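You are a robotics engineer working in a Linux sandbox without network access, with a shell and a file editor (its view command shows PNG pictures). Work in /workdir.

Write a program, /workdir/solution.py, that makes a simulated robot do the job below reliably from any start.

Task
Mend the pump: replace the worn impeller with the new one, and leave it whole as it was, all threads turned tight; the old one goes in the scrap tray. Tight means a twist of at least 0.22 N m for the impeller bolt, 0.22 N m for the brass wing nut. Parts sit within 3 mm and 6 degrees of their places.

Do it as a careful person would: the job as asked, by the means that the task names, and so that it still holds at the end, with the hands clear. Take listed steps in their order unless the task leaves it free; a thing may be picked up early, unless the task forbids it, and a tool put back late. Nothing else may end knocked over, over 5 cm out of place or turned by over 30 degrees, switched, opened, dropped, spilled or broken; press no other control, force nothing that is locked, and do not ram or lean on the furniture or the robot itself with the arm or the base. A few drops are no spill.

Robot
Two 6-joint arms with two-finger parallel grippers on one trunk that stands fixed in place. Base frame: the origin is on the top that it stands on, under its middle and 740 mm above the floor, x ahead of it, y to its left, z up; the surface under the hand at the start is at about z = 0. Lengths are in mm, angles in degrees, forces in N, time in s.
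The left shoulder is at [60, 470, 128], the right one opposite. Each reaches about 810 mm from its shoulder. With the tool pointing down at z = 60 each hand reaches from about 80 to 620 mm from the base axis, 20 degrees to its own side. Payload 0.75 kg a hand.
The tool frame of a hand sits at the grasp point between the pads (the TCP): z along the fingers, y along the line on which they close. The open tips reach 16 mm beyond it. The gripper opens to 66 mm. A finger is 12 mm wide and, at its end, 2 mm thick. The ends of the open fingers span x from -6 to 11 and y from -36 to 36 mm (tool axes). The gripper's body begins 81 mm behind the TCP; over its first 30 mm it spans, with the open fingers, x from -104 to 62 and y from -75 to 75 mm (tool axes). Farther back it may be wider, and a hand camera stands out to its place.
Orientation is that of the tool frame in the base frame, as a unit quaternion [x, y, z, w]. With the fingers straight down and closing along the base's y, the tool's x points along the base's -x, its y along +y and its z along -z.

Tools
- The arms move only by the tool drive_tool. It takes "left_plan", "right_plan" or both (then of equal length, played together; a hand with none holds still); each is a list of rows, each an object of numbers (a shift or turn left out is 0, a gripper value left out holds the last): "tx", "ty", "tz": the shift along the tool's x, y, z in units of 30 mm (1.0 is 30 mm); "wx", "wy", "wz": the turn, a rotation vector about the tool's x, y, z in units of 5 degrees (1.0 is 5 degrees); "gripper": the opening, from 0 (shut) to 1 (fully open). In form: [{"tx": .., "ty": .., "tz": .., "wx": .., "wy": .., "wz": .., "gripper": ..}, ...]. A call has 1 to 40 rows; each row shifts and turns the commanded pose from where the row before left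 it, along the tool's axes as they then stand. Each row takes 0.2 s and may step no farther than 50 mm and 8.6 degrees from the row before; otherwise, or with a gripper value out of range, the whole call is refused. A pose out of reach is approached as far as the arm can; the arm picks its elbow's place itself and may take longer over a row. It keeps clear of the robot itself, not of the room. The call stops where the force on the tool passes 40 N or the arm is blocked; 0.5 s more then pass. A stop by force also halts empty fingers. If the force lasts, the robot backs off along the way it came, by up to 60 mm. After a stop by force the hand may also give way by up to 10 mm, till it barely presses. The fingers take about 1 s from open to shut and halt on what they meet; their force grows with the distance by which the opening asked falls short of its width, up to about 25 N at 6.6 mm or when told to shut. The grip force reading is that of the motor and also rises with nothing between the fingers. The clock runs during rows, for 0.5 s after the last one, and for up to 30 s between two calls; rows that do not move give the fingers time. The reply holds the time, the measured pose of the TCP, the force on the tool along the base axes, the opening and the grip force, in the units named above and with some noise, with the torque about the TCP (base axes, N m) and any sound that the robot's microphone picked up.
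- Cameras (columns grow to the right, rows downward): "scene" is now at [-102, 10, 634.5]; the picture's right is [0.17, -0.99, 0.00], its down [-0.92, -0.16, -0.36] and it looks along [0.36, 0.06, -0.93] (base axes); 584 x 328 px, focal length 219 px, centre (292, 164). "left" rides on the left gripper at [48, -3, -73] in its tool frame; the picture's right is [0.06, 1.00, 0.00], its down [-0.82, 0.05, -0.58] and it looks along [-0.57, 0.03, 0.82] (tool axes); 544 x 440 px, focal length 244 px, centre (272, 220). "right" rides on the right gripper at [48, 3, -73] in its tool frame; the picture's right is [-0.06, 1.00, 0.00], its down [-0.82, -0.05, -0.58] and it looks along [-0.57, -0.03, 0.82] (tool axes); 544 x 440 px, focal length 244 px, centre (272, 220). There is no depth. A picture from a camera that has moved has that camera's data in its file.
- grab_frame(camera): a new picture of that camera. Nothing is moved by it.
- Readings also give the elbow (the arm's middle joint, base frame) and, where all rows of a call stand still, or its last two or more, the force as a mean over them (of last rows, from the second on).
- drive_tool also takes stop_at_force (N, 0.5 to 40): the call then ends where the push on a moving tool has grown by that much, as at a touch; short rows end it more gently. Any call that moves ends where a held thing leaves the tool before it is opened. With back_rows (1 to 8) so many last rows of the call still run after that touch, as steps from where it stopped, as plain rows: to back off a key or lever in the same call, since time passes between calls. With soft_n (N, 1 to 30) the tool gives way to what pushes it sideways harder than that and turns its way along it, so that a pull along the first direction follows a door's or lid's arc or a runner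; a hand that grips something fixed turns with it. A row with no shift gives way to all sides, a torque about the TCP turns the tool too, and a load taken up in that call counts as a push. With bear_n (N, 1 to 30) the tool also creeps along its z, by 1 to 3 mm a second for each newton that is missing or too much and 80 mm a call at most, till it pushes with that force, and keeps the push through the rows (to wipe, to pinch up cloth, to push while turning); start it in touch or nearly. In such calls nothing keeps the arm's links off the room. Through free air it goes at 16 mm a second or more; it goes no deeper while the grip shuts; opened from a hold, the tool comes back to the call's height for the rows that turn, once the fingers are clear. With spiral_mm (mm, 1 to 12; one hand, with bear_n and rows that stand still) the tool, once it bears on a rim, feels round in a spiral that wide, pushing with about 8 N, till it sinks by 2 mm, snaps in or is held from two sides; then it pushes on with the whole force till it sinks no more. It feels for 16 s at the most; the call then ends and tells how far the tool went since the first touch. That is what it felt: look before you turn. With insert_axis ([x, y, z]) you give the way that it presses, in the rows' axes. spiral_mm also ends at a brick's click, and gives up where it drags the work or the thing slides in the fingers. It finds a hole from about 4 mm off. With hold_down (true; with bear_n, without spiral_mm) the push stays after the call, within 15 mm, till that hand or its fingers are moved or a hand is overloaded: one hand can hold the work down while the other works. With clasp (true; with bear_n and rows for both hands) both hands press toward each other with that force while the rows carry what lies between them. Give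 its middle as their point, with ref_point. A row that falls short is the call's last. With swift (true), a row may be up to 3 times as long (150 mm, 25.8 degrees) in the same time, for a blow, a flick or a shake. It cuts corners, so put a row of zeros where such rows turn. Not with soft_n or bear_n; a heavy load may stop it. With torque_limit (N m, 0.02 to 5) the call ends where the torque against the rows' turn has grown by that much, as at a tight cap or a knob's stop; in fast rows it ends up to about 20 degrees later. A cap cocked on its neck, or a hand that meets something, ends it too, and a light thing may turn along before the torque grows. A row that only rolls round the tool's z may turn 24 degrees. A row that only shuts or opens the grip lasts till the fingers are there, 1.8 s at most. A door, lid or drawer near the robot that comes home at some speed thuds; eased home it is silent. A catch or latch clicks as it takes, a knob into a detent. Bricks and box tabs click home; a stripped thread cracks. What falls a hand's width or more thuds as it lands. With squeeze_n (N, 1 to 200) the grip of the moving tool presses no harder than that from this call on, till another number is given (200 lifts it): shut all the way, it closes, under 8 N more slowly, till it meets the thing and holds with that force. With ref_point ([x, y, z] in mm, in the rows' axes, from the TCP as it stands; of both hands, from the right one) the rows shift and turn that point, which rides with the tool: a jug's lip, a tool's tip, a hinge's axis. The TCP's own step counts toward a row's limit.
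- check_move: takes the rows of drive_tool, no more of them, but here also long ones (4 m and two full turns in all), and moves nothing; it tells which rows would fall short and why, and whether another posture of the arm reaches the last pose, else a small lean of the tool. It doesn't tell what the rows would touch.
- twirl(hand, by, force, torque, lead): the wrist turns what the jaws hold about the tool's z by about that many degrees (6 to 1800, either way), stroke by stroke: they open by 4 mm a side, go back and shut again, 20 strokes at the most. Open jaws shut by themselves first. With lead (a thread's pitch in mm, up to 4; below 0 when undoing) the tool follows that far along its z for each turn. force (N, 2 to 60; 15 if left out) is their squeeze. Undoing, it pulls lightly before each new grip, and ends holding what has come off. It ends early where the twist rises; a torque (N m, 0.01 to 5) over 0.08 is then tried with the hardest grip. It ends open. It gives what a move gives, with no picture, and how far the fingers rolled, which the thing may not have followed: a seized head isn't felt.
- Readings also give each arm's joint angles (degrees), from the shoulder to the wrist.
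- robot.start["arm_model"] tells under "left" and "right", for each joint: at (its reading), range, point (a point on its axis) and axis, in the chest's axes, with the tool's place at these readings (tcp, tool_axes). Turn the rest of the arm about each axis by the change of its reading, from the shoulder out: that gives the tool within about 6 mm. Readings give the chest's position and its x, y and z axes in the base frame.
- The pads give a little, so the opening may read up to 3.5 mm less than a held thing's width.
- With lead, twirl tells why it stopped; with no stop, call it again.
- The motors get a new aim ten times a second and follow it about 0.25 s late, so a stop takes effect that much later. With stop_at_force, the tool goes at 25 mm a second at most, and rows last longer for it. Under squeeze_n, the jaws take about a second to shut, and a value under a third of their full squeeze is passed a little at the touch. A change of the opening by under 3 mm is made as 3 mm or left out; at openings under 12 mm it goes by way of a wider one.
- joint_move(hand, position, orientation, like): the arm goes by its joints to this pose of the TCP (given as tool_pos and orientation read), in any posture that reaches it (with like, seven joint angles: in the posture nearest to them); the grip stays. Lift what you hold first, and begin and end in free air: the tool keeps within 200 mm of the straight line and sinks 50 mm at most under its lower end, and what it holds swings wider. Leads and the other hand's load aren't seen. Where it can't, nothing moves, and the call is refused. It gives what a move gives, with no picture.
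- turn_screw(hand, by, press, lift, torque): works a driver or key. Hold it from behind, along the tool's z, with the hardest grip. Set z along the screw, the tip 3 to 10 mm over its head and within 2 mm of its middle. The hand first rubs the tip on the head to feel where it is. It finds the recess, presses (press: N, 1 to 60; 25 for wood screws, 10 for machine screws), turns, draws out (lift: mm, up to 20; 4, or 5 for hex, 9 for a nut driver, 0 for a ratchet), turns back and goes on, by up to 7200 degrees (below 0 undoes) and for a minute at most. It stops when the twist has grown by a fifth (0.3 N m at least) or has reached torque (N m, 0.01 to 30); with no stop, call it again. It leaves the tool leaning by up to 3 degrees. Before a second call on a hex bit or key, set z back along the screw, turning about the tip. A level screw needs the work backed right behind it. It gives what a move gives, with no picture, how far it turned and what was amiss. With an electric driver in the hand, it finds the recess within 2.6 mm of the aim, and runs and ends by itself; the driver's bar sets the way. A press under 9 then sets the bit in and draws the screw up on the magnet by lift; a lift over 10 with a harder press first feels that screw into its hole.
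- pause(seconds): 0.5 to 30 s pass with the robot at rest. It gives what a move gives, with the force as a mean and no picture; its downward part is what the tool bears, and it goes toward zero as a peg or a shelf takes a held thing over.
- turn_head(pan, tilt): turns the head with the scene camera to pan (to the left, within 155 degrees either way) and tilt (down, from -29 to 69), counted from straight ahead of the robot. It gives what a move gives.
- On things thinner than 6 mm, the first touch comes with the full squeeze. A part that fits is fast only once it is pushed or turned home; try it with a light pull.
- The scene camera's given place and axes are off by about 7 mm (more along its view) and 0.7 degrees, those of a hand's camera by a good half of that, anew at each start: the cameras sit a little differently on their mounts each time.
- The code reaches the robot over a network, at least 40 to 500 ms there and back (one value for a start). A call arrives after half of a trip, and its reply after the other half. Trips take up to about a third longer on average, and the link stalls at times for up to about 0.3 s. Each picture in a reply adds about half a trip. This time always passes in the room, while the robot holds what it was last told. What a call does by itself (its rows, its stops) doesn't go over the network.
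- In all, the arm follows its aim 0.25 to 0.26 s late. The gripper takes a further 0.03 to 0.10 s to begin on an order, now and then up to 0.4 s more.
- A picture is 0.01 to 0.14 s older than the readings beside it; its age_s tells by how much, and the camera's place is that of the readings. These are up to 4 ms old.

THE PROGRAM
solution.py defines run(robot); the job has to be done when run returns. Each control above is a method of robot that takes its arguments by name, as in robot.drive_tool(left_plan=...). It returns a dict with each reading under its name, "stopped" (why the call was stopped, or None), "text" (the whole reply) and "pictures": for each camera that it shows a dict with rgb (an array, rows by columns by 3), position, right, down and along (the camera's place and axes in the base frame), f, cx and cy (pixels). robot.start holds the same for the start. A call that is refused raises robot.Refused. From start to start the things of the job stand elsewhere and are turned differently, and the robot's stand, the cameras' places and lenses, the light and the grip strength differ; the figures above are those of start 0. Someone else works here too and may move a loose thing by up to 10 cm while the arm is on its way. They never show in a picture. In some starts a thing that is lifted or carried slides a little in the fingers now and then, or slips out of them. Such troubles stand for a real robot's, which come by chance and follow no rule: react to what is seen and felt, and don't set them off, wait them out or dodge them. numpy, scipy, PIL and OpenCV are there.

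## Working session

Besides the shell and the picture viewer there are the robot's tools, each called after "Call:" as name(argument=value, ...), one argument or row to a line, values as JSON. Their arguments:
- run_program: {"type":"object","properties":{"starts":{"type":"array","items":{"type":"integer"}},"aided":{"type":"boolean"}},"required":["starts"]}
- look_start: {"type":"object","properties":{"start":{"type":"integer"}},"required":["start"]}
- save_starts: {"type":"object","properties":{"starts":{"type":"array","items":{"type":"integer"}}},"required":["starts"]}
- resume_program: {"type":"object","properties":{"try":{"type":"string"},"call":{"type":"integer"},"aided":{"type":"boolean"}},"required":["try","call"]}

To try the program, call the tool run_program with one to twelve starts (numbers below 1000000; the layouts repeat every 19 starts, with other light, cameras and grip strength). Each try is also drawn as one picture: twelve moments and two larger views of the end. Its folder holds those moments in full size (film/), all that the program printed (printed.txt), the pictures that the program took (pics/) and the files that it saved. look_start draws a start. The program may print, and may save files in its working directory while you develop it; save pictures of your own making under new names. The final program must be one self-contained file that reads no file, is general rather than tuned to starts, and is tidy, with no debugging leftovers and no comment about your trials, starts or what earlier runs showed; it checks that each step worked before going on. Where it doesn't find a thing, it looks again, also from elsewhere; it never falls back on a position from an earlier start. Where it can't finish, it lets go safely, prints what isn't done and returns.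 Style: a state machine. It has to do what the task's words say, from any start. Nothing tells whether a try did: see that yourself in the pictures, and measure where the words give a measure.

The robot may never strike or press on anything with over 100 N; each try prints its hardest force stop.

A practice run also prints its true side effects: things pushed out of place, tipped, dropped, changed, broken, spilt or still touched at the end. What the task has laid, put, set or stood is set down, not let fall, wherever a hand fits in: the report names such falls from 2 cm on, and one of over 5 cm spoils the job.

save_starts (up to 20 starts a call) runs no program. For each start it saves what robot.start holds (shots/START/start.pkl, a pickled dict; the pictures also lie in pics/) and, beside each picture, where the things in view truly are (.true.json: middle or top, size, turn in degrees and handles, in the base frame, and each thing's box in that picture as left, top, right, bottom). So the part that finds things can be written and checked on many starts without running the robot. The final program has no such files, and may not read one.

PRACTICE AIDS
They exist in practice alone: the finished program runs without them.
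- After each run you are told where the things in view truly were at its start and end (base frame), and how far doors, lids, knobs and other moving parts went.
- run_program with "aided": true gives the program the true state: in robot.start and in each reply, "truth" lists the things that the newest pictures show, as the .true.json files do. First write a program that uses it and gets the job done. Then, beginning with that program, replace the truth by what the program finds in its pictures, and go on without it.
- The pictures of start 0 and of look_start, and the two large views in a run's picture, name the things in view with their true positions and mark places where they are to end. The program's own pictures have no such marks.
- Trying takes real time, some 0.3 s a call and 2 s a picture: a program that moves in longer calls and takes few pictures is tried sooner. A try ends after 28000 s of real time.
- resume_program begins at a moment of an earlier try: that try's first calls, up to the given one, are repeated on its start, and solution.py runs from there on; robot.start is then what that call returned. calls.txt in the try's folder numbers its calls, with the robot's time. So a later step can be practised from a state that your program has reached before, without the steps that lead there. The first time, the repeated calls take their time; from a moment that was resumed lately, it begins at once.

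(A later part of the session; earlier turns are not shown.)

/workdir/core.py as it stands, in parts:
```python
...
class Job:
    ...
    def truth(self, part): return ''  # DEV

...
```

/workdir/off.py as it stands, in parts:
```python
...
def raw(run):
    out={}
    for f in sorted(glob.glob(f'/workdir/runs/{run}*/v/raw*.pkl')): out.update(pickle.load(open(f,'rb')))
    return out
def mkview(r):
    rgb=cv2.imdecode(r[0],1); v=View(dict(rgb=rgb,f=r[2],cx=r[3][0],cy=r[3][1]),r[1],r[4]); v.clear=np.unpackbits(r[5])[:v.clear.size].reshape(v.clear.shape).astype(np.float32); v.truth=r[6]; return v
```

```bash
cd /workdir && sed -n 440,880p src/e_job.py
```

```text
                wary -= 1
                note('  tight', arm.twist(), arm.opening(), left, self.truth(part))  # DEV
            else:
                wary = 5 * arm.roll(-left, 20 if part.undone > 3 else 8, torque_limit=0.12)
            twists.append(-arm.twist())
            if part.is_tight(min(twists[-2:])):
                return True
        return False

    def screw_down(self, part):
        """Spins a part that is on its thread down until it is tight, and lets go. Gives whether it got tight."""
        if not part.is_gripped():
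            self.grip_on_thread(part)
        tight = self.stroke(part)
        if not tight:
            part.arm.relax()
        while not tight and part.undone > -5:
            self.regrip(part, -1)
            tight = self.stroke(part)
            note('  screw', part.undone, part.arm.twist(), part.arm.opening(), part.arm.tool()[:3, 3] - part.pose[:3, 3], self.truth(part))  # DEV
        self.let_go(part)
        return tight

    def truth(self, part): return ''  # DEV

    # ---- the key

    def key_at(self, tip, yaw):
        return upright(tip, yaw) @ inverse(self.key.held)

    def key_tip(self):
        return apply(self.right.tool(), self.key.held[:3, 3])

    def key_yaws(self):
        """The yaws through which the right hand swings the key: those that keep it best in reach and off the trunk."""
        arm, top, margins = self.right, self.thread(self.bolt)[:3, 3], {}
        for yaw in arm.azimuth(top) + np.arange(-28, 53, 4):
            T = self.key_at(top + UP * 28, yaw)
            q = arm.posture(T)
            if q is not None:
                margins[yaw] = min(q[2] - arm.BEND, arm.clearance(T, POLE[None]).min() - 5)
        yaws = [yaw for yaw in sorted(margins, key=margins.get)[-19:] if margins[yaw] > 0]
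        require(len(yaws) > 10, "the key cannot be swung far enough")
        return np.arange(min(yaws), max(yaws) + 1, 4)

    def sight_key(self):
        """Looks at the bolt and the key's tip from three sides. Gives the bolt's top as the right arm has it.

        A small mismatch is put down to the arms, the rest to the key having slid in the fingers."""
        left, right, key, top, views = self.left, self.right, self.key, self.thread(self.bolt)[:3, 3], []
        lowest, obstacles = pose(top - self.key_tip()) @ right.tool(), self.obstacles()
        looks = [hand(top - 80 * heading(yaw) + UP * 78, yaw, 45) for yaw in left.azimuth(top) + np.arange(-40, 36, 5)]
        looks = [T for T in looks if left.posture(T) is not None and left.clearance(T, obstacles).min() > 5
                 and left.between_hands(T, lowest) > 40]
        require(len(looks) > 3, "there is no room to look at the key")
        left.grip(66)
        for look in (looks[0], looks[len(looks) // 2], looks[-1]):
            left.travel(look, Part.CRUISE * (apart(left.tool()[:3, 3], top) > 90))
            view, self.bolt.pose = left.view(), pose(top)
            view.hide(BOLT, self.bolt.see(view, 6))
            view.camera = inverse(right.tool()) @ pose(top - self.bolt.pose[:3, 3]) @ view.camera
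            view.matched = (BOLT, pose(top))  # DEV
            views.append(view)
        for view in views:
            view.camera = right.tool() @ view.camera
        felt, seen = right.tool() @ key.held, key.align_from_aside(views)
        note('  sight', seen[:3, 3] - top, 'd', gap(felt, seen))  # DEV
        mismatch = felt[:3, 3] - seen[:3, 3]
        mismatch /= max(np.linalg.norm(mismatch) / 3, 1)
        key.held = inverse(right.tool()) @ pose(mismatch) @ seen
        return top + mismatch

    def set_key(self, yaw):
        """Stands the key's tip in the mouth of the bolt's socket. Gives the bolt's top as the right arm has it."""
        arm, key, top = self.right, self.key, self.thread(self.bolt)[:3, 3]
        self.travel(arm, self.key_at(top + UP * 44, arm.azimuth(top)))
        arm.move(self.key_at(top + UP * 35, arm.azimuth(top)), self.key_at(top + UP * 28, yaw))
        for height in (22, 14):
            arm.glide(key.held[:3, 3], top + UP * height, near=0)
            top = self.sight_key()
            if apart(self.key_tip(), top) > 4 or self.key_tip()[2] < top[2] + height - 8:
                arm.move(self.key_at(top + UP * 24, yaw))
        for attempt in range(4):
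            arm.glide(key.held[:3, 3], top + UP * 2.5, near=12)
            if apart(self.key_tip(), top) < 0.7 + 0.15 * attempt:
                break
            arm.glide(key.held[:3, 3], top + UP * 15, near=-9)
        short = arm.glide(key.held[:3, 3], top, beyond=7, near=9)
        self.rest(self.left)
        require(-5 < short < 1.5, "the key has missed the socket")
        return top

    def swing_key(self, way, wanted):
        """Sets the key on the bolt and swings it, anticlockwise if way is 1, pushing lightly so that it drops in.

        Ends early at the wanted twist. Gives how far the key turned in the socket, and the most twist."""
        arm, key = self.right, self.key
        yaws = self.key_yaws()[::way]
        top = self.set_key(yaws[0])
        depths, twists, turned = [top[2] - self.key_tip()[2]], [0.0], 0.0
        for yaw in yaws[1:]:
            arm.move(self.key_at(top - UP * 7.5, yaw), rest=2, pressing=True)
            self.last_swing = yaw
            depths.append(top[2] - self.key_tip()[2])
            twists.append(way * arm.twist())
            note('  swing', round(yaw), self.key_tip() - top, twists[-1], arm.read('contact_force'), self.truth(self.bolt))  # DEV
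            require(key.is_gripped() and depths[-1] < 7, "the key has slipped")
            turned += 4 * (turned > 0 or depths[-1] > min(depths[0] + 1.5, 2.3))
            if min(twists[-2:]) > wanted or way > 0 and turned > 45:
                break
        return turned, min(twists[-2:])

    def sight_hole(self):
        """Carries the key to its block and looks past its tip. Gives the mouth of its hole."""
        arm, key, mouth = self.right, self.key, self.key_home @ shift(z=BLOCK_TOP - KEY_TIP)
        self.carry(key, [mouth], 60)
        arm.move(mouth @ shift(-14, 37, 32) @ inverse(key.held), rest=2)
        view = arm.view()
        mouth = search([view.edge_rating(KEY_HOLE)], [mouth], 12, 0.5)
        mouth, share = fit([(view, KEY_HOLE)], mouth, [5, 5, 0.1, 0.1, 0.1, 0.1], bloom=1)
        note('  hole', gap(self.key_home, mouth), float(share))  # DEV
        require(share > 0.6, "the key's hole is not to be seen")
        return mouth

    # ---- states

    def look_over_bench(self):
        for arm in self.arms:
            arm.grip(66)
            self.rest(arm)
        view = self.spot_from_above(self.strainer, self.key, self.new, self.tray)
        studs = view.locate("brass", self.strainer.pose[:3, 3] + UP * 14, 2, 72)[0]
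        self.pump, self.key_home = upright(self.strainer.pose[:3, 3], bearing(studs[:3, 0]) % 180), self.key.pose
        note('pump yaw', bearing(self.pump[:3, 0]))  # DEV
        self.choose_parking(view, self.strainer, *self.nuts)
        return self.calibrate_cameras

    def calibrate_cameras(self):
        for arm, place in ((self.left, self.parking[self.strainer]), (self.right, self.parking[self.nuts[1]])):
            for yaw in arm.azimuth(place) + np.array([0, -30, 30, -60]):
                self.travel(arm, hand(place + UP * 150 - 40 * heading(yaw), yaw))
                if arm.find_mount():
                    break
            else:
                raise Trouble(f"the {arm.side} camera does not show its fingers")
            self.rest(arm)
        return self.survey_pump

    def survey_pump(self):
        survey = Survey(self.arms)
        for arm in self.arms[::-1]:
            for back, rise, yaw, lean in ((90, 90, 90, 15), (50, 60, 30, 10)):
                self.travel(arm, hand(self.pump[:3, 3] + [0, arm.sign * back, rise], -arm.sign * yaw, lean))
                self.strainer.pose = self.pump
                seen = self.find(self.strainer, 30 if back > 50 else 10, arm.view())
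                self.pump = survey.add(arm, seen @ spin(180 * (seen[1, 0] < 0)))
            self.rest(arm)
        self.strainer.pose = self.pump
        self.spot_from_above(self.strainer)
        self.scene_error = self.scene_error + self.strainer.pose[:3, 3] - self.pump[:3, 3]
        view = self.spot_from_above(self.key, self.new, self.tray)
        self.key.pose = self.key_home = upright(self.key.pose[:3, 3], wrap(bearing(self.key.pose[:3, 0]), 180))
        self.choose_parking(view, self.strainer, *self.nuts)
        return self.undo_nut

    def undo_nut(self):
        if self.is_on_thread(self.nut):
            self.grip_on_thread(self.nut)
            self.unscrew(self.nut)
        return self.park_nut

    def park_nut(self):
        self.park(self.nut, self.any_way_round(self.parking[self.nut]))
        if self.nut is self.nuts[0]:
            self.nut = self.nuts[1]
            return self.undo_nut
        self.strainer.pose = self.pump
        return self.lift_strainer

    def lift_strainer(self):
        self.pick(self.strainer, 25, [-90])
        return self.park_strainer

    def park_strainer(self):
        strainer = self.strainer
        self.park(strainer, [upright(self.parking[strainer] + UP * strainer.STAND, bearing(self.pump[:3, 0]))])
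        self.done("open the pump")
        return self.take_key

    def take_key(self):
        key, arm = self.key, self.right
        if key.held is None:
            self.reach_for(key)
            self.key_home = key.pose = key.pose @ spin(180 * (key.pose[:3, 0] @ arm.tool()[:3, 0] > 0))
            self.take_hold(key)
            require(self.lift(key, 45), "the key sticks in its block")
        self.swung = False
        return self.turn_bolt

    def turn_bolt(self):
        """Loosens or tightens the bolt with the key. A key that has slid far in the fingers is taken anew."""
        key = self.key
        if key.held is None:
            return self.take_key
        self.carry(key, [at_height(self.key_home, BLOCK_TOP)], 60)
        note('  slid', key.slide())  # DEV
        if key.slide() > 9:
            return self.return_key
        if self.closing:
            self.swung = self.swing_key(-1, self.KEY_TWIST)[1] > self.KEY_TWIST
        else:
            self.swung = self.swing_key(1, 0.9)[0] > 35
        if self.swung and self.closing:
            self.done("tighten the impeller bolt")
        return self.draw_key

    def draw_key(self):
        """Eases the key back from the end of its swing until it comes out of the socket."""
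        arm, key, top = self.right, self.key, self.thread(self.bolt)[:3, 3]
        if key.held is not None and apart(self.key_tip(), top) < 20:
            for back in (5, 9, 2, 13):
                yaw = self.last_swing + (back if self.closing else -back)
                arm.move(self.key_at(self.key_tip(), yaw), pressing=True)
                if self.lift(key, 18):
                    break
                arm.relax()
            else:
                raise Trouble("the key sticks in the socket")
            arm.move(self.key_at(top + UP * 30, arm.azimuth(top)))
        return self.return_key if self.swung else self.turn_bolt

    def return_key(self):
        key, arm = self.key, self.right
        if key.held is not None:
            mouth = self.sight_hole() @ shift((0, 0, 2.5, -2.5)[key.misses % 4])
            arm.move(mouth @ shift(z=26) @ inverse(key.held))
            short = arm.glide(key.held[:3, 3], mouth[:3, 3], beyond=14, force=5)
            if short > -11:
                key.held, key.misses = key.held @ shift(z=-short), key.misses + 1
                raise Trouble("the key has come down beside its hole")
            self.lower(key, np.r_[self.key_tip()[:2], self.key_home[2, 3]], near=3, force=4, within=14)
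            self.let_go(key)
        key.pose = self.key_home
        self.find(key)
        self.rest(arm)
        if not self.swung:
            return self.take_key
        return self.seat_strainer if self.closing else self.undo_bolt

    def undo_bolt(self):
        bolt, arm = self.bolt, self.left
        if self.is_on_thread(bolt):
            self.grip_on_thread(bolt)
            twists = []
            for _ in range(4):
                arm.roll(12)
                twists.append(arm.twist())
            note('  try', np.array(twists))  # DEV
            if np.mean(twists[1:]) > 0.145:
                self.let_go(bolt)
                self.rest(arm)
                return self.take_key
            self.unscrew(bolt)
        self.rest(arm)
        self.worn.pose = self.on_pump(0, IMPELLER_SEAT)
        return self.lift_worn_impeller

    def lift_worn_impeller(self):
        self.pick(self.worn, 30)
        self.hand_at_shaft = self.right.tool() if self.hand_at_shaft is None else self.hand_at_shaft
        return self.scrap_worn_impeller

    def scrap_worn_impeller(self):
        worn, tray, arm = self.worn, self.tray, self.right
        self.pick(worn, 30)
        looks = [hand(tray.pose[:3, 3] + UP * 215 - 67 * heading(yaw), yaw, worn.LEAN) for yaw in range(0, 360, 15)]
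        self.travel(arm, self.best_pose(tray, looks))
        view = arm.view()
        view.hide(IMPELLER_BULK, worn.see(view))
        self.find(tray, 20, view)
        self.carry(worn, self.any_way_round(tray.pose[:3, 3]), 50)
        self.lower(worn, tray.pose[:3, 3], near=4, within=10)
        self.let_go(worn)
        view = arm.view()
        view.hide(IMPELLER_BULK, worn.see(view, 12))
        offset = inverse(tray.see(view, 6)) @ worn.pose
        require(np.abs(offset[:2, 3]).max() < 28 and offset[2, 3] < 10, "the worn impeller is not in the tray")
        self.rest(arm)
        self.done("scrap the worn impeller")
        with suppress(Trouble):
            self.spot_from_above(self.new)
        return self.seat_new_impeller

    def seat_new_impeller(self):
        new, arm, seat = self.new, self.right, self.seat_of(self.new)[:3, 3]
        if self.is_seated(new):
            return self.check_new_impeller
        self.pick(new, 25 if new.pose[2, 3] > 50 else 15)
        yaw = bearing(self.hand_at_shaft[:3, 0]) - bearing(arm.tool()[:3, 0]) + bearing((arm.tool() @ new.held)[:3, 0])
        self.slip_over(new, upright(seat, yaw), 45)
        self.let_go(new)
        return self.check_new_impeller

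    def check_new_impeller(self):
        new, seat = self.new, self.seat_of(self.new)
        self.travel(self.right, pose(seat[:3, 3] + UP * 72, self.hand_at_shaft[:3, :3]))
        new.pose = shift(z=2) @ seat
        self.find(new)
        self.rest(self.right)
        if not self.is_seated(new):
            return self.seat_new_impeller
        self.done("seat the new impeller")
        self.closing = True
        return self.start_bolt

    def start_bolt(self):
        if not self.is_on_thread(self.bolt):
            self.catch_thread(self.bolt)
        return self.screw_bolt

    def screw_bolt(self):
        if not self.is_on_thread(self.bolt):
            return self.start_bolt
        if self.bolt.undone > 1:
            self.screw_down(self.bolt)
        self.rest(self.left)
        return self.take_key

    def seat_strainer(self):
        strainer, seat = self.strainer, self.seat_of(self.strainer)
        if not self.is_seated(strainer):
            self.pick(strainer, 25 if strainer.pose[2, 3] > 100 else 10)
            self.slip_over(strainer, seat, 35)
            self.let_go(strainer)
            self.find(strainer)
        require(self.is_seated(strainer), "the strainer does not sit")
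        self.done("seat the strainer")
        self.nut = self.nuts[0]
        return self.start_nut

    def start_nut(self):
        """A nut that is still held after a miss may sit badly in the fingers, so it is set down and taken anew."""
        if self.nut.held is not None:
            self.park(self.nut, self.any_way_round(self.parking[self.nut]))
        if not self.is_on_thread(self.nut):
            self.catch_thread(self.nut)
        return self.tighten_nut

    def tighten_nut(self):
        if not self.is_on_thread(self.nut):
            return self.start_nut
        require(self.screw_down(self.nut), f"the {self.nut.name} does not get tight")
        require(self.nut.undone < 5, f"the {self.nut.name} binds before it is home")
        self.rest(self.nut.arm)
        self.done(f"tighten the {self.nut.name}")
        if self.nut is self.nuts[0]:
            self.nut = self.nuts[1]
            return self.start_nut
        return None

    # ---- running

    def back_off(self):
        """After a trouble: brings the hands clear, with what they still hold."""
        for arm in self.arms:
            part, low = self.load(arm), arm.tool()[2, 3] < 290
            if part is not None and not part.is_gripped():
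                part.pose, part.held, part.lost = levelled(arm.tool() @ part.held), None, True
                with suppress(Trouble):
                    arm.grip(20)
            elif part is self.key:
                arm.relax()
                self.lift(part, 12 * low)
            elif part is not None and low and not self.lift(part, 30, force=6):
                part.pose, part.held = levelled(arm.tool() @ part.held), None
            if self.load(arm) is None and low:
                arm.relax()
                arm.grip(min(arm.opening() + 18, 66))
                arm.move(arm.drawn_in(shift(z=40) @ arm.tool()), pace=15)
            self.rest(arm)

    def find_lost_parts(self):
        for part in self.parts:
            if part.lost:
                self.hunt(part)
                if part in self.nuts and part.pose[2, 3] < 50:
                    self.stand_up(part)

    def put_down(self, part):
        """Gets a held part out of the hand: the key into its block, anything else onto a free place of the bench."""
        if part is self.key:
            self.return_key()
        else:
            self.choose_parking(self.scene(), part)
            self.park(part, self.any_way_round(self.parking[part] + UP * part.STAND))

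    def give_up(self):
        for _ in range(3):
            for arm in self.arms:
                with suppress(*FAILURES):
                    self.back_off()
                if self.load(arm) is not None:
                    with suppress(*FAILURES):
                        self.put_down(self.load(arm))
        print("Not done:", ", ".join(self.todo))

    def run(self, state=None):  # DEV
    #F def run(self):
        state, visits, troubled = state or self.look_over_bench, Counter(), getattr(self, 'troubled', False)  # DEV
        #F state, visits, troubled = self.look_over_bench, Counter(), False
        while state is not None:
            self.checkpoint(state)  # DEV
            visits[state, self.nut, self.closing] += 1
            if visits[state, self.nut, self.closing] > self.VISITS:
                self.give_up()
                return
            try:
                if troubled:
                    self.back_off()
                    self.find_lost_parts()
                state, troubled = state(), False
            except FAILURES as trouble:
                print(f"{state.__name__}: {trouble}")
                note('TROUBLE', repr(trouble))  # DEV
                troubled = True
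        print("The pump is mended.")

    def checkpoint(self, state): pass  # DEV


def run(robot):
    Job(robot).run()
```

```bash
cd /workdir && cat src/c_arm.py
```

```text
# ---------------------------------------------------------------- the robot


class Link:
    """The robot and its latest readings."""

    def __init__(self, robot):
        self.robot = robot
        self.reading = dict(robot.start)

    def call(self, name, **arguments):
        try:
            reply = getattr(self.robot, name)(**arguments)
        except self.robot.Refused as refusal:
            raise Trouble(f"{name} was refused: {refusal}")
        self.reading.update(reply)
        return reply

    def picture(self, camera):
        return self.call("grab_frame", camera=camera)["pictures"][camera]


class Arm:
    """One arm. Its poses are corrected for the joints' zero errors, its moves for their stiction."""

    JOINTS = [0, 1, 3, 4, 5, 6]
    WRIST = 200.0                                               # behind the TCP
    BEND = 28.0                                                 # of the elbow, at the least, for fine work
    STIFFNESS = np.array([2.5, 2.4, 4.0, 0.7, 1.5, 0.2])        # N m per degree
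    PLAY = np.array([0.15, 0.9, 0.4, 0.15, 0.18, 0.25])         # how far a moving joint trails its aim
    TRUST = np.array([0.15, 0.6, 0.3, 0.3, 0.3, 0.2])           # weight of the felt against the reckoned lead
    FINE = np.array([0.06, 0.08, 0.08, 0.12, 0.12, 0.3])        # the least turn that is worth asking for
    BODY = np.array([(0, y, -96, 26) for y in (-62, -30, 0, 30, 62)]    # the gripper as balls: centre and radius
                    + [(0, s * 42, -52, 20) for s in (1, -1)] + [(3, s * 32, -18, 13) for s in (1, -1)]
                    + [(55, 0, -84, 24), (-78, 0, -135, 32), (0, 0, -150, 45), (0, 0, -200, 50)], float)

    def __init__(self, link, side):
        self.link, self.side = link, side
        self.sign = 1 if side == "left" else -1
        model = link.reading["arm_model"][side]
        chest = pose(link.reading["chest position"], np.array(link.reading["chest axes"]).T)
        axes = np.array(model["axis"])[self.JOINTS] @ chest[:3, :3].T
        self.axes = axes / np.linalg.norm(axes, axis=1, keepdims=True)
        self.points = apply(chest, np.array(model["point"])[self.JOINTS])
        self.limits = np.array(model["range"])[self.JOINTS]
        self.zero = np.array(model["at"])[self.JOINTS]
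        self.home = chest @ pose(model["tcp"], Rotation.from_matrix(np.array(model["tool_axes"]).T).as_matrix())
        self.shoulder = self.points[1]
        self.bias = np.zeros(6)
        self.aim, self.play = None, self.PLAY
        self.mount = inverse(self.reported()) @ camera_pose(link.reading["pictures"][side])
        self.wood, self.shut = None, False

    # ---- where it is

    def read(self, name):
        return np.array(self.link.reading[f"{self.side}_{name}"])

    def opening(self):
        return float(self.read("opening"))

    def twist(self):
        """The torque with which the hand turns things anticlockwise, as seen from above."""
        return -float(self.read("ft_torque")[2])

    def reported(self):
        return pose(self.read("tool_pos"), Rotation.from_quat(self.read("orientation")).as_matrix())

    def kinematics(self, q):
        """The tool's pose at joint angles q, and its change per degree of each joint."""
        T, axes, points = np.eye(4), [], []
        for axis, point, turn in zip(self.axes, self.points, rot(self.axes * (q - self.zero)[:, None])):
            axes.append(T[:3, :3] @ axis)
            points.append(apply(T, point))
            T = T @ pose(point - turn @ point, turn)
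        T = T @ self.home
        return T, np.hstack([np.radians(np.cross(axes, T[:3, 3] - np.array(points))), axes]).T

    def angles(self):
        """The true joint angles: the rounded readings, refined by the reported pose, plus the zero errors."""
        q = self.read("joint angles")[self.JOINTS]
        T, J = self.kinematics(q)
        weighted = J.T / np.repeat([0.06, 0.04], 3) ** 2
        return q + np.linalg.solve(weighted @ J + np.eye(6) / 0.04 ** 2, weighted @ gap(T, self.reported())) + self.bias

    def tool(self):
        return self.kinematics(self.angles())[0]

    def azimuth(self, position):
        return bearing(position - self.shoulder)

    def lead(self):
        """How far each joint's aim is ahead of the joint, from the motors' torques and from what was asked."""
        T, J = self.kinematics(self.angles())
        at_wrist = np.degrees(J[:3].T) + np.cross(J[3:].T, -self.WRIST * T[:3, 2])
        torques = np.r_[at_wrist[:3] @ self.read("contact_force") / 1000, J[3:, 3:].T @ self.read("ft_torque")]
        felt = -torques / self.STIFFNESS
        if self.aim is None:
            return felt
        reckoned = self.aim - self.angles()
        return reckoned + self.TRUST * (felt - reckoned)

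    # ---- what it sees

    def view(self):
        view = View(self.link.picture(self.side), self.tool() @ self.mount, self.wood)
        view.hide(finger_solid(self.opening()), self.tool())
        return view

    def find_mount(self):
        """Finds where the hand's camera truly sits, from the open fingers over the bare bench."""
        picture = self.link.picture(self.side)
        wood = View(picture, self.tool() @ self.mount, np.zeros(3))
        column, row = wood.centre.astype(int)
        between = np.s_[row - 100:row + 60, column - 45:column + 45]
        self.wood = np.array([np.median(channel[between]) for channel in (wood.light, wood.red, wood.yellow)])
        view, outline = View(picture, self.mount, self.wood), finger_outline(self.opening())
        T = search([view.edge_rating(outline)], [shift(z=z) for z in range(-14, 15, 2)], 12, 0.6)
        T, share = fit([(view, outline)], T, [6, 6, 6, 0.3, 0.3, 0.3])
        note('mount', self.side, gap(np.eye(4), T), share, self.wood)  # DEV
        if share > 0.6:
            self.mount = inverse(T) @ self.mount
        return share > 0.6

    # ---- where it can go

    def solve(self, target, q):
        """The joint angles near q for a pose, or None."""
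        for _ in range(30):
            T, J = self.kinematics(q)
            error = gap(T, target)
            if np.abs(error).max() < 0.005:
                return q
            step = np.linalg.solve(J.T @ J + 1e-4 * np.eye(6), J.T @ error)
            q = q + step * min(1, 20 / np.abs(step).max())
        return None

    def allows(self, q, margin):
        return np.all((q - self.bias > self.limits[:, 0] + margin) & (q - self.bias < self.limits[:, 1] - margin))

    def posture(self, target, margin=1.0):
        """The joint angles for a pose, with the elbow up, or None where the arm cannot take it."""
        azimuth = self.azimuth(target[:3, 3])
        turn = wrap(bearing(-target[:3, 0]) - azimuth)
        q = self.solve(target, np.array([-self.sign * azimuth, 10, 80, 0, 90, self.sign * turn]))
        if q is None:
            return None
        q[5] = wrap(q[5] - self.bias[5]) + self.bias[5]
        return q if self.allows(q, margin) else None

    def drawn_in(self, T):
        """The pose, brought toward the shoulder as far as it takes for the elbow to stay bent."""
        for way in range(0, 80, 8):
            nearer = pose(-way * heading(self.azimuth(T[:3, 3]))) @ T
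            q = self.posture(nearer)
            if q is not None and q[2] > self.BEND - 5:
                return nearer
        return T

    def clearance(self, T, obstacles):
        """How far the gripper at T keeps from upright cylinders (x, y, radius, top), and the forearm from the trunk."""
        balls = np.c_[apply(T, self.BODY[:, :3]), self.BODY[:, 3]][:, None]
        gaps = np.maximum(apart(balls, obstacles) - obstacles[:, 2], balls[..., 2] - obstacles[:, 3]) - balls[..., 3]
        forearm = np.linspace(balls[-1, 0, :3], self.shoulder, 20)
        return np.r_[gaps.min(0), apart(forearm, POLE).min() - POLE[2] - 35]

    def between_hands(self, *poses):
        """How far two grippers at these poses keep from each other."""
        one, other = (apply(T, self.BODY[:, :3]) for T in poses)
        return np.min(np.linalg.norm(one[:, None] - other, axis=2) - self.BODY[:, 3:] - self.BODY[:, 3])

    def line(self, q, target, pace):
        """Joint angles along the straight line from q to a pose, a row apart; the wrist rolls within its range."""
        start, end = self.kinematics(q)[0], self.posture(target, -2)
        require(end is not None, f"a place is out of the {self.side} arm's reach")
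        lean = np.cross(start[:3, 2], target[:3, 2])
        size = np.linalg.norm(lean)
        lean *= np.degrees(np.arctan2(size, start[:3, 2] @ target[:3, 2])) / (size + 1e-12)
        way = np.r_[target[:3, 3] - start[:3, 3], lean]
        swing = np.linalg.norm(lean) + abs(end[5] - q[5] - end[0] + q[0])
        count = int(np.ceil(max(np.linalg.norm(way[:3]) / pace, swing / 6.0, 1)))
        path, first = [], q
        for k in range(1, count + 1):
            q = self.solve(nudge(start, way * k / count), q)
            require(q is not None and self.allows(np.r_[q[:5], 0], -2), f"a way leaves the {self.side} arm's reach")
            path.append(np.r_[q[:5], first[5] + (end[5] - first[5]) * k / count])
        return path

    # ---- how it moves

    def drive(self, rows, **options):
        """Plays rows. Gives whether a torque limit ended them; any other stop is a trouble."""
        stopped = self.link.call("drive_tool", **{f"{self.side}_plan": rows}, **options)["stopped"]
        if stopped:
            note('   STOP', stopped)  # DEV
            self.aim = None
            require("torque_limit" in options and "torque" in stopped, stopped)
        return bool(stopped)

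    def move(self, *targets, pace=35.0, rest=0, pressing=False):
        """Goes through poses on straight lines, leading each joint by its stiction in the way that it is to turn.

        A greater lead that a joint has is kept, unless it comes from pressing on something."""
        path = [self.angles()]
        for target in targets:
            path += self.line(path[-1], target, pace)
        anchor, turned, lead, way = path[0].copy(), path[0].copy(), self.lead(), np.zeros(6)
        before, rows = self.kinematics(anchor + lead - self.bias)[0], []
        for q in path[1:]:
            moving = np.abs(q - anchor) > self.FINE
            turning = moving & (np.sign(q - anchor) != way)
            way[moving], turned[turning], anchor[moving] = np.sign(q - anchor)[moving], anchor[turning], q[moving]
            lead = way * (self.play if pressing else np.maximum(self.play, way * lead))
            after = self.kinematics(q + lead - self.bias)[0]
            rows += as_rows(inverse(before) @ after)
            before = after
        rows += [{}] * rest
        self.aim = None
        for k in range(0, len(rows), 40):
            self.drive(rows[k:k + 40])
        dragged = (way * (self.angles() - turned) > 0.6) & (not pressing)
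        self.aim = self.angles() + way * self.play
        self.play = np.where(dragged, np.clip(way * self.lead(), 0.6 * self.PLAY, 1.7 * self.PLAY), self.play)
        self.aim = np.where(dragged, self.angles() + way * self.play, path[-1] + lead)

    def travel(self, target, height):
        """Rises to a height, crosses round the trunk and comes down to a pose."""
        here = self.tool()
        way = [self.drawn_in(at_height(T, height)) if T[2, 3] < height else T for T in (here, target)]
        line = np.linspace(way[0][:3, 3], way[1][:3, 3], 21)
        nearest = np.argmin(apart(line, POLE))
        if 0 < nearest < 20 and apart(line[nearest], POLE) < 175:
            corner = np.r_[185 * heading(bearing(line[nearest] + [20, 0, 0]))[:2], line[nearest, 2]]
            end = way[int(nearest > 10)]
            swing = rot(UP * (self.azimuth(corner) - self.azimuth(end[:3, 3])))
            way.insert(1, self.drawn_in(pose(corner, swing @ end[:3, :3])))
        self.move(*way[int(here[2, 3] >= height):], target, rest=2)

    def push(self, way):
        """Shifts the aim along the base's axes without turning it."""
        if self.aim is not None:
            self.aim = self.solve(pose(way) @ self.kinematics(self.aim)[0], self.aim)
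        self.drive(as_rows(pose(self.tool()[:3, :3].T @ way)))

    def glide(self, point, goal, beyond=0.0, force=4.0, near=6.0, guided=-1.0):
        """Steers a point of the hand up or down the plumb line through goal, in steps that are shortest when near.

        From `guided` before the goal it steers no more. Goes on past goal by `beyond`, or ends where the hand
        bears with `force`. Gives how far short of the goal it is."""
        frame = rot(UP * self.azimuth(goal))
        errors, free = [(apply(self.tool(), point) - goal) @ frame], []
        way = -1 if beyond > 1 else -np.sign(errors[0][2])
        load = 0  # DEV
        while way * errors[-1][2] < beyond - 0.7 and len(errors) < 90:
            size = np.clip((-way * errors[-1][2] - near) / 3, 1, 3)
            limit = size * np.array([0.5, 1]) * (-way * errors[-1][2] > guided)
            self.push(frame @ np.r_[np.clip(-0.6 * errors[-1][:2], -limit, limit), way * size])
            errors.append((apply(self.tool(), point) - goal) @ frame)
            load = -way * self.read("contact_force")[2]
            gained = [way * (errors[-1][2] - before[2]) for before in errors[::-1]]
            if gained[1] > 0.5:
                free.append(load)
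            stalled = len(gained) > 2 and gained[2] < 0.5 * size
            bearing_with = load - (np.clip(np.median(free), 4, 13) if free else 12)
            stuck = len(gained) > 12 and gained[12] < 1 or way > 0 and self.angles()[2] < self.BEND - 10
            if stuck or bearing_with > (force if stalled else force + 8):
                break
        note('    glide', len(errors), np.median(free) if free else None, float(load), np.round(np.array(errors[-5:]).T, 1).tolist())  # DEV
        return -way * errors[-1][2]

    def relax(self):
        """Takes the strain out of the joints, so that the hand stays put when it lets go."""
        self.move(self.tool())

    def grip(self, opening):
        self.shut = opening == 0
        self.drive([{"gripper": opening / 66}, {}])
        return self.opening()

    def roll(self, angle, pace=20.0, **options):
        """Rolls the hand about its own axis, anticlockwise from above. Gives whether a torque limit ended it."""
        count = int(np.ceil(abs(angle) / pace))
        stopped = self.drive([{"wz": -angle / count / 5}] * count, **options)
        if self.aim is not None:
            self.aim[5] = self.angles()[5] + np.sign(angle) * self.sign * self.play[5]
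        return stopped


class Survey:
    """Works out the pump's place and the joints' zero errors from the hands' sightings of the pump."""

    def __init__(self, arms):
        self.arms, self.sightings = arms, []

    def add(self, arm, seen):
        """Takes in a sighting, corrects the arms and gives the pump's pose."""
        self.sightings.append((self.arms.index(arm), arm.angles() - arm.bias, inverse(arm.tool()) @ seen))
        spread = np.r_[np.tile([0.7, 0.7, 0.7, 2.5, 2.5, 2.5], 2), 50, 50, 0.7, 20]
        guess = at_height(levelled(seen), STRAINER_TOP)

        def pump_at(x):
            return nudge(guess, np.r_[x[12:15], 0, 0, x[15]])

        def misfit(x):
            errors = [gap(self.arms[k].kinematics(q + x[6 * k:6 * k + 6])[0] @ relative, pump_at(x))
                      for k, q, relative in self.sightings]
            return np.r_[(np.array(errors) / np.repeat([0.7, 0.25], 3)).ravel(), x / spread]

        x = least_squares(misfit, np.zeros(16), method="lm").x
        for k, each in enumerate(self.arms):
            each.bias, each.aim = x[6 * k:6 * k + 6], None
        note('survey', x[:12], pump_at(x)[:3, 3], 'res', np.abs(misfit(x)[:-16]).max())  # DEV
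        return pump_at(x)
```

```bash
cd /workdir && cat src/b_view.py && ./lg.sh 073_start245 "STATE|TROUBLE|see worn|missed" 40; cat lg.sh; cat vw.py | head -30
```

```text
# ---------------------------------------------------------------- pictures


def camera_pose(picture):
    u, _, vt = np.linalg.svd(np.array([picture["right"], picture["down"], picture["along"]], float).T)
    return pose(picture["position"], u @ vt)


def level_grid(x_range, y_range, z, cell):
    x, y = np.meshgrid(np.arange(*x_range, cell), np.arange(*y_range, cell), indexing="ij")
    return np.dstack([x, y, np.full(x.shape, float(z))])


class View:
    """A picture with its camera's pose. Colours are judged against that of the wooden bench."""

    def __init__(self, picture, camera, wood=None):
        self.rgb = picture["rgb"]  # DEV
        self.camera = camera
        self.focal = picture["f"]
        self.centre = np.array([picture["cx"], picture["cy"]])
        self.log = cv2.GaussianBlur(np.log(picture["rgb"].astype(np.float32) + 12), (0, 0), 0.7)
        self.clear = np.pad(np.ones(np.array(self.log.shape[:2]) - 6, np.float32), 3)
        tint = np.dstack([self.log.mean(2), self.log[..., 0] - self.log[..., 1], self.log[..., 1] - self.log[..., 2]])
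        if wood is None:
            bench = self.sample(tint, self.project(level_grid((0, 400), (-350, 350), 0, 8))).reshape(-1, 3)
            wood = np.median(bench[bench[:, 2] >= np.median(bench[:, 2]) - 0.1], 0)
        self.wood = wood
        self.light, self.red, self.yellow = np.moveaxis(tint - wood, 2, 0)

    def colour(self, name):
        """How far each pixel has the named colour, from 0 to 1."""
        margin = {"brass": lambda: np.minimum(self.yellow - 0.22, 0.35 - self.red),
                  "yellow": lambda: self.yellow - 0.7,
                  "red": lambda: np.minimum(self.red - 0.6, 0.1 - self.yellow),
                  "rust": lambda: np.minimum(self.red - 0.2, 0.6 - self.red + np.minimum(self.yellow + 0.05, 0)),
                  "grey": lambda: np.minimum(-0.12 - self.light, 0.18 - np.hypot(self.red + 0.17, self.yellow + 0.27)),
                  "steel": lambda: 0.2 - np.hypot(self.red + 0.17, self.yellow + 0.27),
                  "paper": lambda: np.minimum(self.light - 0.05, -0.08 - self.red),
                  "wood": lambda: 0.14 - np.hypot(1.4 * self.red, self.yellow)}[name]()
        return np.clip(0.5 + margin / 0.15, 0, 1).astype(np.float32)

    def project(self, points):
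        p = apply(inverse(self.camera), points)
        return self.centre + self.focal * p[..., :2] / np.maximum(p[..., 2:], 1)

    @staticmethod
    def sample(image, pixels):
        uv = (pixels.reshape(-1, pixels.shape[-2], 2) - 0.5).astype(np.float32)
        values = cv2.remap(image, uv, None, cv2.INTER_LINEAR, borderMode=cv2.BORDER_REPLICATE)
        return values.reshape(pixels.shape[:-1] + image.shape[2:])

    def chart(self, colour, grid):
        """A colour's mask laid out on a level grid."""
        return self.sample(self.colour(colour) * self.clear, self.project(grid))

    def locate(self, colour, centre, span, radius, cell=2.0):
        """The fullest round patch of a colour at the height of centre: its middle, filled share and long axis."""
        size = span + radius
        grid = level_grid(centre[0] + np.array([-size, size]), centre[1] + np.array([-size, size]), centre[2], cell)
        mask = self.chart(colour, grid)
        ticks = np.arange(-1.5 * radius // cell, 1.5 * radius // cell + 2) * cell
        distance = np.hypot(*np.meshgrid(ticks, ticks)) / radius
        disc = (distance < 1) / np.sum(distance < 1)
        score = cv2.filter2D(mask, -1, disc - 0.5 * disc.max() * ((distance > 1.2) & (distance < 1.5)),
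                             borderType=cv2.BORDER_CONSTANT)
        middle = grid.reshape(-1, 3)[np.argmax(score - (apart(grid, centre) > span))]
        for _ in range(3):
            weight = (mask * (apart(grid, middle) < 1.1 * radius)).ravel() + 1e-9
            middle = np.average(grid.reshape(-1, 3), 0, weight)
        axis = np.linalg.eigh(np.cov(grid.reshape(-1, 3).T, aweights=weight))[1][:, -1]
        return upright(middle, bearing(axis)), weight.sum() * cell ** 2 / (np.pi * radius ** 2)

    def paint(self, solid, T, corner, size, fine=4):
        """A solid's silhouette in a window of the picture."""
        canvas = np.zeros((size[1] * fine, size[0] * fine), np.uint8)
        for piece in solid:
            uv = np.clip(((self.project(apply(T, piece)) - corner) * fine - 0.5) * 16, -1e6, 1e6)
            cv2.fillConvexPoly(canvas, cv2.convexHull(uv.round().astype(np.int32)), 255, cv2.LINE_8, 4)
        return cv2.resize(canvas, tuple(map(int, size)), interpolation=cv2.INTER_AREA).astype(np.float32) / 255

    def hide(self, solid, T):
        covered = self.paint(solid, T, np.zeros(2), self.clear.shape[::-1], 1)
        self.clear = self.clear * (1 - cv2.dilate(covered, np.ones((3, 3))))

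    def match(self, solid, colour, guesses, slack):
        """Fits a solid's silhouette to a colour, from the best of the guesses. Gives its pose and the overlap."""
        uv = self.project(np.vstack([apply(T, np.vstack(solid)) for T in guesses]))
        limit = np.array(self.clear.shape[::-1])
        corner = np.clip(uv.min(0) - 14, 0, limit - 8).astype(int)
        size = np.clip(uv.max(0) + 14, corner + 8, limit).astype(int) - corner
        window = np.s_[corner[1]:corner[1] + size[1], corner[0]:corner[0] + size[0]]
        mask, clear = self.colour(colour)[window], self.clear[window]
        rims = cv2.findContours((mask > 0.5).astype(np.uint8), cv2.RETR_EXTERNAL, cv2.CHAIN_APPROX_SIMPLE)[0]
        if len(solid) == 1:
            rims = [cv2.convexHull(rim) for rim in rims]
        mask = np.maximum(mask, cv2.erode(cv2.drawContours(np.zeros(mask.shape, np.uint8), rims, -1, 1, -1), None))

        def misfit(T, blur, fine=4):
            return cv2.GaussianBlur((self.paint(solid, T, corner, size, fine) - mask) * clear, (0, 0), blur).ravel()

        T = prior = min(guesses, key=lambda guess: np.sum(misfit(guess, 2, 1) ** 2))
        stiffness = np.diag(0.5 / np.asarray(slack, float) ** 2)
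        for blur in (4, 4, 3, 2, 2, 1.2, 1.2, 1.2):
            J = np.array([(misfit(nudge(T, e), blur) - misfit(nudge(T, -e), blur)) / (2 * e.sum())
                          for e in np.diag([0.3, 0.3, 0.3, 1, 1, 1])])
            T = nudge(T, np.linalg.solve(J @ J.T + stiffness, stiffness @ gap(T, prior) - J @ misfit(T, blur)))
        drawn = self.paint(solid, T, corner, size)
        nearby = clear * cv2.dilate(drawn, np.ones((13, 13)))
        self.matched = (solid, T)  # DEV
        return T, np.sum(np.minimum(drawn, mask) * clear) / max(np.sum(np.maximum(drawn, mask) * nearby), 30)

    def trace(self, outline, T):
        """The outline's points in space and in the picture, and their outward normals there."""
        points = apply(T, outline[:, :3])
        uv = self.project(points)
        along, out = (self.project(points + 0.05 * outline[:, k:k + 3] @ T[:3, :3].T) - uv for k in (3, 6))
        normal = along[:, ::-1] * [1, -1] / (np.linalg.norm(along, axis=1, keepdims=True) + 1e-12)
        return points, uv, normal * np.where((normal * out).sum(1) < 0, -1, 1)[:, None]

    def facing(self, outline, T):
        """The outline of a round thing, turned about its axis so that its x points at the camera."""
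        turn = rot(UP * bearing(apply(inverse(T), self.camera[:3, 3])))
        return np.hstack([(outline[:, :9].reshape(-1, 3) @ turn.T).reshape(-1, 9), outline[:, 9:]])

    def edges(self, uv, normal, polarity, reach):
        """How far along each normal the likeliest edge lies, and whether there is one."""
        s = np.arange(-reach - 1, reach + 1.01, 0.5)
        values = self.sample(self.log, uv[:, None] + normal[:, None] * s[:, None])
        step, s = values[:, 2:] - values[:, :-2], s[1:-1]
        strength = np.where(polarity[:, None] != 0, polarity[:, None] * step.mean(2), np.sqrt((step ** 2).mean(2)))
        inner = strength[:, 1:-1]
        peak = (inner >= strength[:, 2:]) & (inner > strength[:, :-2])
        k = np.argmax(peak * inner * np.exp(-0.5 * (s[1:-1] / reach) ** 2), 1) + 1
        i = np.arange(len(uv))
        a, b, c = strength[i, k - 1], strength[i, k], strength[i, k + 1]
        return s[k] + 0.25 * (a - c) / np.minimum(a - 2 * b + c, -1e-6), peak[i, k - 1] & (b > 0.03)

    def edge_rating(self, outline):
        """A function that tells how well an outline lies on edges, for a pose and many shifts of it."""
        smooth = cv2.GaussianBlur(self.log, (0, 0), 1.0)
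        slopes = [cv2.Sobel(smooth, cv2.CV_32F, *d) / 8 * self.clear[..., None] for d in ((1, 0), (0, 1))]

        def rate(T, shifts):
            points, _, normal = self.trace(outline, T)
            uv = self.project(points + shifts)
            rise = sum(self.sample(slope, uv) * normal[:, k:k + 1] for k, slope in enumerate(slopes))
            rise = np.where(outline[:, 9] != 0, rise.mean(2) * outline[:, 9], np.sqrt((rise ** 2).mean(2)))
            return np.clip(rise, -0.1, 0.1).mean(1)

        return rate

    def hole_rating(self, holes):
        """A function that tells how well a pattern of holes lies on small dark spots."""
        dark = cv2.morphologyEx(self.light, cv2.MORPH_BLACKHAT, np.ones((15, 15)))
        dark = cv2.GaussianBlur(np.minimum(dark, 0.6) * self.clear, (0, 0), 1.5)
        return lambda T, shifts: self.sample(dark, self.project(apply(T, holes) + shifts)).mean(1)

    def measure(self, outline, T, reach):
        """For each point of an outline: its shift per unit of motion, its way to an edge, if it is found and seen."""
        points, uv, normal = self.trace(outline, T)
        offset, found = self.edges(uv, normal, outline[:, 9], reach)
        motions = [np.tile(e, (len(uv), 1)) for e in np.eye(3)]
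        motions += [np.radians(np.cross(e, points - T[:3, 3])) for e in np.eye(3)]
        J = np.array([((self.project(points + 0.01 * m) - uv) * normal).sum(1) * 100 for m in motions]).T
        return J, offset, found, self.sample(self.clear, uv) > 0.99


def search(ratings, guesses, span, step):
    """Slides each guessed pose over a grid of level shifts; gives the one that is rated best."""
    grid = level_grid((-span, span + 0.01), (-span, span + 0.01), 0, step).reshape(-1, 1, 3)
    scores = np.array([sum(rate(T, grid) for rate in ratings) for T in guesses])
    guess, cell = np.unravel_index(scores.argmax(), scores.shape)
    return pose(grid[cell, 0]) @ guesses[guess]


def fit(sights, T, slack, reaches=(4, 3, 2, 2, 1.5, 1.5), bloom=0.001):
    """Draws a thing's outline onto the edges in each (view, outline). Gives its pose and the share that matches.

    Blur may make the thing look thinner or thicker by about `bloom` pixels."""
    prior, stiffness, step = T, np.diag(0.5 / np.r_[slack, bloom] ** 2), np.zeros(7)
    for reach in reaches:
        J, offset, found, seen = map(np.concatenate, zip(*[view.measure(edge, T, reach) for view, edge in sights]))
        J, step[:6] = np.c_[J, np.ones(len(J))], 0
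        for _ in range(6):
            weight = found * seen / (1 + ((offset - J @ step) * 4 / reach) ** 2) ** 2
            step = np.linalg.solve(J.T @ (J * weight[:, None]) + stiffness,
                                   J.T @ (weight * offset) + stiffness @ np.r_[gap(T, prior), 0])
        T = nudge(T, step[:6])
    fit.bloom = step[6]  # DEV
    matched = found & seen & (abs(offset - J @ step) < 0.7)
    k = 0  # DEV
    for view, edge in sights: view.__dict__.setdefault('fits', []).append((edge, T, matched[k:k + len(edge)])); k += len(edge)  # DEV
    return T, matched.sum() / max(seen.sum(), 0.25 * len(seen))
 see worn impeller [185.6 51.54 100.92] 90 1.3 d [0.09 0.23 2.92] 1.84
 best -4.85 -133
 see impeller bolt [185.46 51.13 133.92] 0 0.0 d [-0.14 -0.4 0. ] 1.48
 see impeller bolt [185.72 51.2 133.92] 0 0.0 d [0.27 0.06 0. ] 1.48
 glide 17 4.5 5.3 [[-0.2, -0.4, -0.3, -0.2, -0.6], [-0.0, 0.0, 0.4, 0.7, 0.7], [3.2, 2.5, 2.0, 1.2, 0.5]]
 try [-0.06 0.05 0.04 0.07]
 undo 1 -0.03 18.5 [-0.28 0.08 3.13]
 glide 5 4.1 4.1 [[-1.7, -1.6, -1.5, -1.5, -1.3], [0.1, 0.3, 0.4, 0.2, 0.3], [-2.1, -2.1, -2.1, -1.4, -0.6]]
 undo 2 -0.02 18.5 [-0.41 0.17 4.62]
 glide 5 5.4 5.4 [[-0.4, -0.2, 0.3, 0.8, 0.4], [0.3, 0.5, 0.2, 0.3, 0.3], [1.1, 1.2, 1.0, 0.9, -0.7]]
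 undo 3 0.1 18.5 [0.8 1.28 2.68]
 undo 4 0.07 18.5 [0.91 1.47 2.17]
 undo 5 0.08 18.5 [0.99 1.36 1.59]
 undo 6 0.08 18.5 [1.3 1.83 0.66]
 glide 6 4.65 4.5 [[0.2, -0.4, -0.3, -0.1, -0.1], [0.1, -0.3, 0.1, 0.2, -0.2], [-2.2, -2.1, -1.4, -1.2, -0.5]]
 undo 7 0.07 18.5 [0.59 0.93 2.67]
 undo 8 0.07 18.5 [1.59 1.96 2.37]
 undo 9 0.08 18.5 [1.08 1.39 2.17]
 undo 10 0.04 18.5 [1.07 1.47 1.69]
 undo 11 0.05 18.5 [0.99 0.93 1.61]
 undo 12 0.07 18.5 [1.09 1.07 1.27]
 undo 13 0.04 18.5 [1.18 1.38 0.49]
 see impeller bolt [185.71 51.37 140.34] -133 0.0 d [-0.02 0.17 -0.08] 1.46
 glide 10 5.9 6.6 [[0.1, 0.3, 0.2, -0.3, -0.2], [-0.9, -1.0, -0.9, -0.8, -0.4], [-7.3, -4.7, -3.0, -1.2, 1.2]]
== lift_worn_impeller call 587 t 845.3
 best -24.73 99
 see worn impeller [187.16 49.38 99.79] 90 1.1 d [ 1.65 -1.93 1.79] 1.77
 see worn impeller [187.26 49.49 101.03] 90 1.2 d [0.1 0.11 1.24] 1.71
 glide 14 2.65 3.0 [[0.4, 0.4, 1.1, 1.0, 0.1], [-1.0, -0.6, -0.1, 0.0, 0.6], [4.9, 4.8, 4.8, 4.0, 0.7]]
 see worn impeller [186.96 49.33 99.91] 92 1.7 d [-0.3 -0.16 -1.12] 1.53
 glide 16 10.2 8.2 [[-2.5, -2.7, -1.3, -1.5, -0.2], [0.6, 0.5, 0.3, 0.3, 0.1], [-11.0, -7.9, -3.2, -1.2, 4.7]]
== scrap_worn_impeller call 622 t 881.1
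 best -0.97 60
 see worn impeller [ 136.43 -372.51 182.49] 53 2.6 d [ 0.45 0.59 -7.29] 0.78
TROUBLE Trouble('the worn impeller is not where it was expected')
== scrap_worn_impeller call 624 t 885.8
 glide 12 11.8 11.7 [[0.2, 0.4, -0.2, -1.0, -0.5], [0.3, 0.2, -0.9, 0.1, 0.4], [-11.0, -7.7, -4.2, -2.6, 0.7]]
 best -0.97 60
 see worn impeller [ 142.27 -371.49 185.63] 53 2.8 d [ 0.16 0.47 -7.12] 0.82
TROUBLE Trouble('the worn impeller is not where it was expected')
#!/bin/bash
# lg.sh run from_regex nlines
awk -v pat="$2" '$0 ~ pat {p=1} p' runs/$1/log.txt | sed -E 's/ +/ /g; s/; the commanded.*//' | grep -vE "${4:-^ shaft}" | cut -c1-${W:-150} | head -${3:-30}
"""vw.py run:n[:crop] ... -> v/a.png of overlays (rotated 180)"""
import sys,glob,cv2,numpy as np
from vis0 import show
ims=[]
for a in sys.argv[1:]:
    p=a.split(':'); fs=sorted(glob.glob(f'runs/{p[0]}/v/[0-9]*.jpg')); f=[f for f in fs if int(f[-8:-4])>=int(p[1])][0]; im=cv2.imread(f)[::-1,::-1,::-1]
    if len(p)>2: im=im[280:760,248:840]
    im=cv2.resize(im,(444,360),interpolation=cv2.INTER_AREA); cv2.putText(im,p[0][-2:]+':'+f[-8:-4],(4,16),0,.55,(255,255,255),2); ims.append(im)
show(ims,3)
```

```bash
cd /workdir && export OMP_NUM_THREADS=1 && python3 vw.py 073_start245:612 073_start245:624 073_start245:639 073_start245:624:c 073_start245:639:c 073_start245:750:c; cat off.py | head -40; sed -n 1,205p src/a_geometry.py | grep -n "IMPELLER\|VANES" 
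```

```text
import pickle,numpy as np
from core import *
np.set_printoptions(precision=1,suppress=True,linewidth=200)
class Fake:
    def __init__(s,n): s.start=pickle.load(open(f'/workdir/shots/{n}/start.pkl','rb'))
def arms(n=14):
    l=Link(Fake(n)); return Arm(l,'left'),Arm(l,'right')
import glob,cv2
def raw(run):
    out={}
    for f in sorted(glob.glob(f'/workdir/runs/{run}*/v/raw*.pkl')): out.update(pickle.load(open(f,'rb')))
    return out
def mkview(r):
    rgb=cv2.imdecode(r[0],1); v=View(dict(rgb=rgb,f=r[2],cx=r[3][0],cy=r[3][1]),r[1],r[4]); v.clear=np.unpackbits(r[5])[:v.clear.size].reshape(v.clear.shape).astype(np.float32); v.truth=r[6]; return v
180:IMPELLER = np.vstack([circle(40, 3, 80), circle(13, 19.5, 40), circle(6.2, 20, 20, polarity=1)])
181:VANES = np.vstack([vane(turn) for turn in range(0, 360, 60)])
193:IMPELLER_BULK = [cylinder(41, 0, 11), cylinder(14, 0, 21)]
197:IMPELLER_SEAT = 98.0
```

View /workdir/v/a.png

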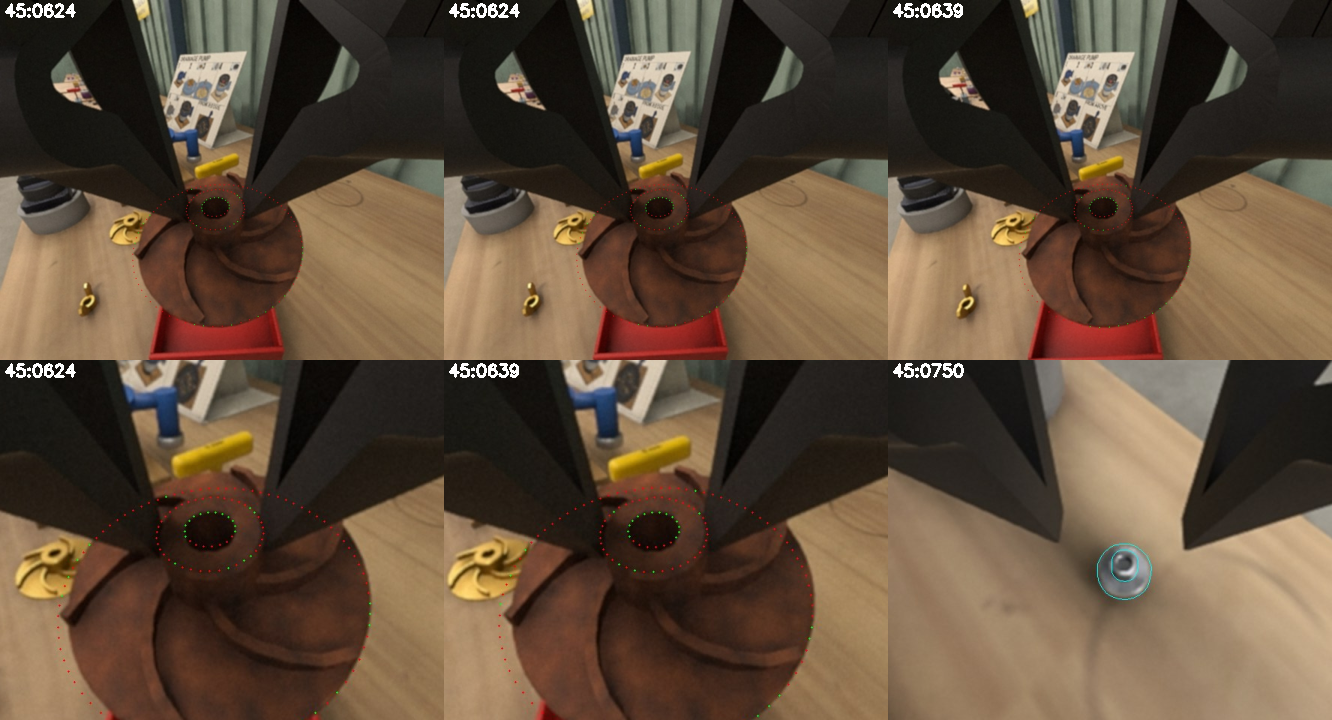

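```bash
cd /workdir && export OMP_NUM_THREADS=1 && cat > t100.py <<'EOF'
from off import *
R=raw('073_start245')
ks=sorted(R)
print([k for k in ks if 600<k<700] if isinstance(ks[0],int) else ks[:5])
r=R[[k for k in ks if k>=624][0]]
print(len(r)); v=mkview(r); print(type(v.truth)); print(v.truth if v.truth is None else v.truth[:3])
print([type(x) for x in r])
EOF
python3 t100.py; grep -n "raw" harness.py | head
```

```text
[607, 624, 639, 654, 669, 684, 699]
7
<class 'NoneType'>
None
[<class 'numpy.ndarray'>, <class 'numpy.ndarray'>, <class 'float'>, <class 'numpy.ndarray'>, <class 'numpy.ndarray'>, <class 'numpy.ndarray'>, <class 'NoneType'>]
37:        pickle.dump({v.n:(cv2.imencode('.png',v.rgb)[1],v.camera,v.focal,v.centre,v.wood,np.packbits(v.clear>.5),v.truth) for v in views},open(f'v/raw{J[0].link.calls:04d}.pkl','wb'))
```

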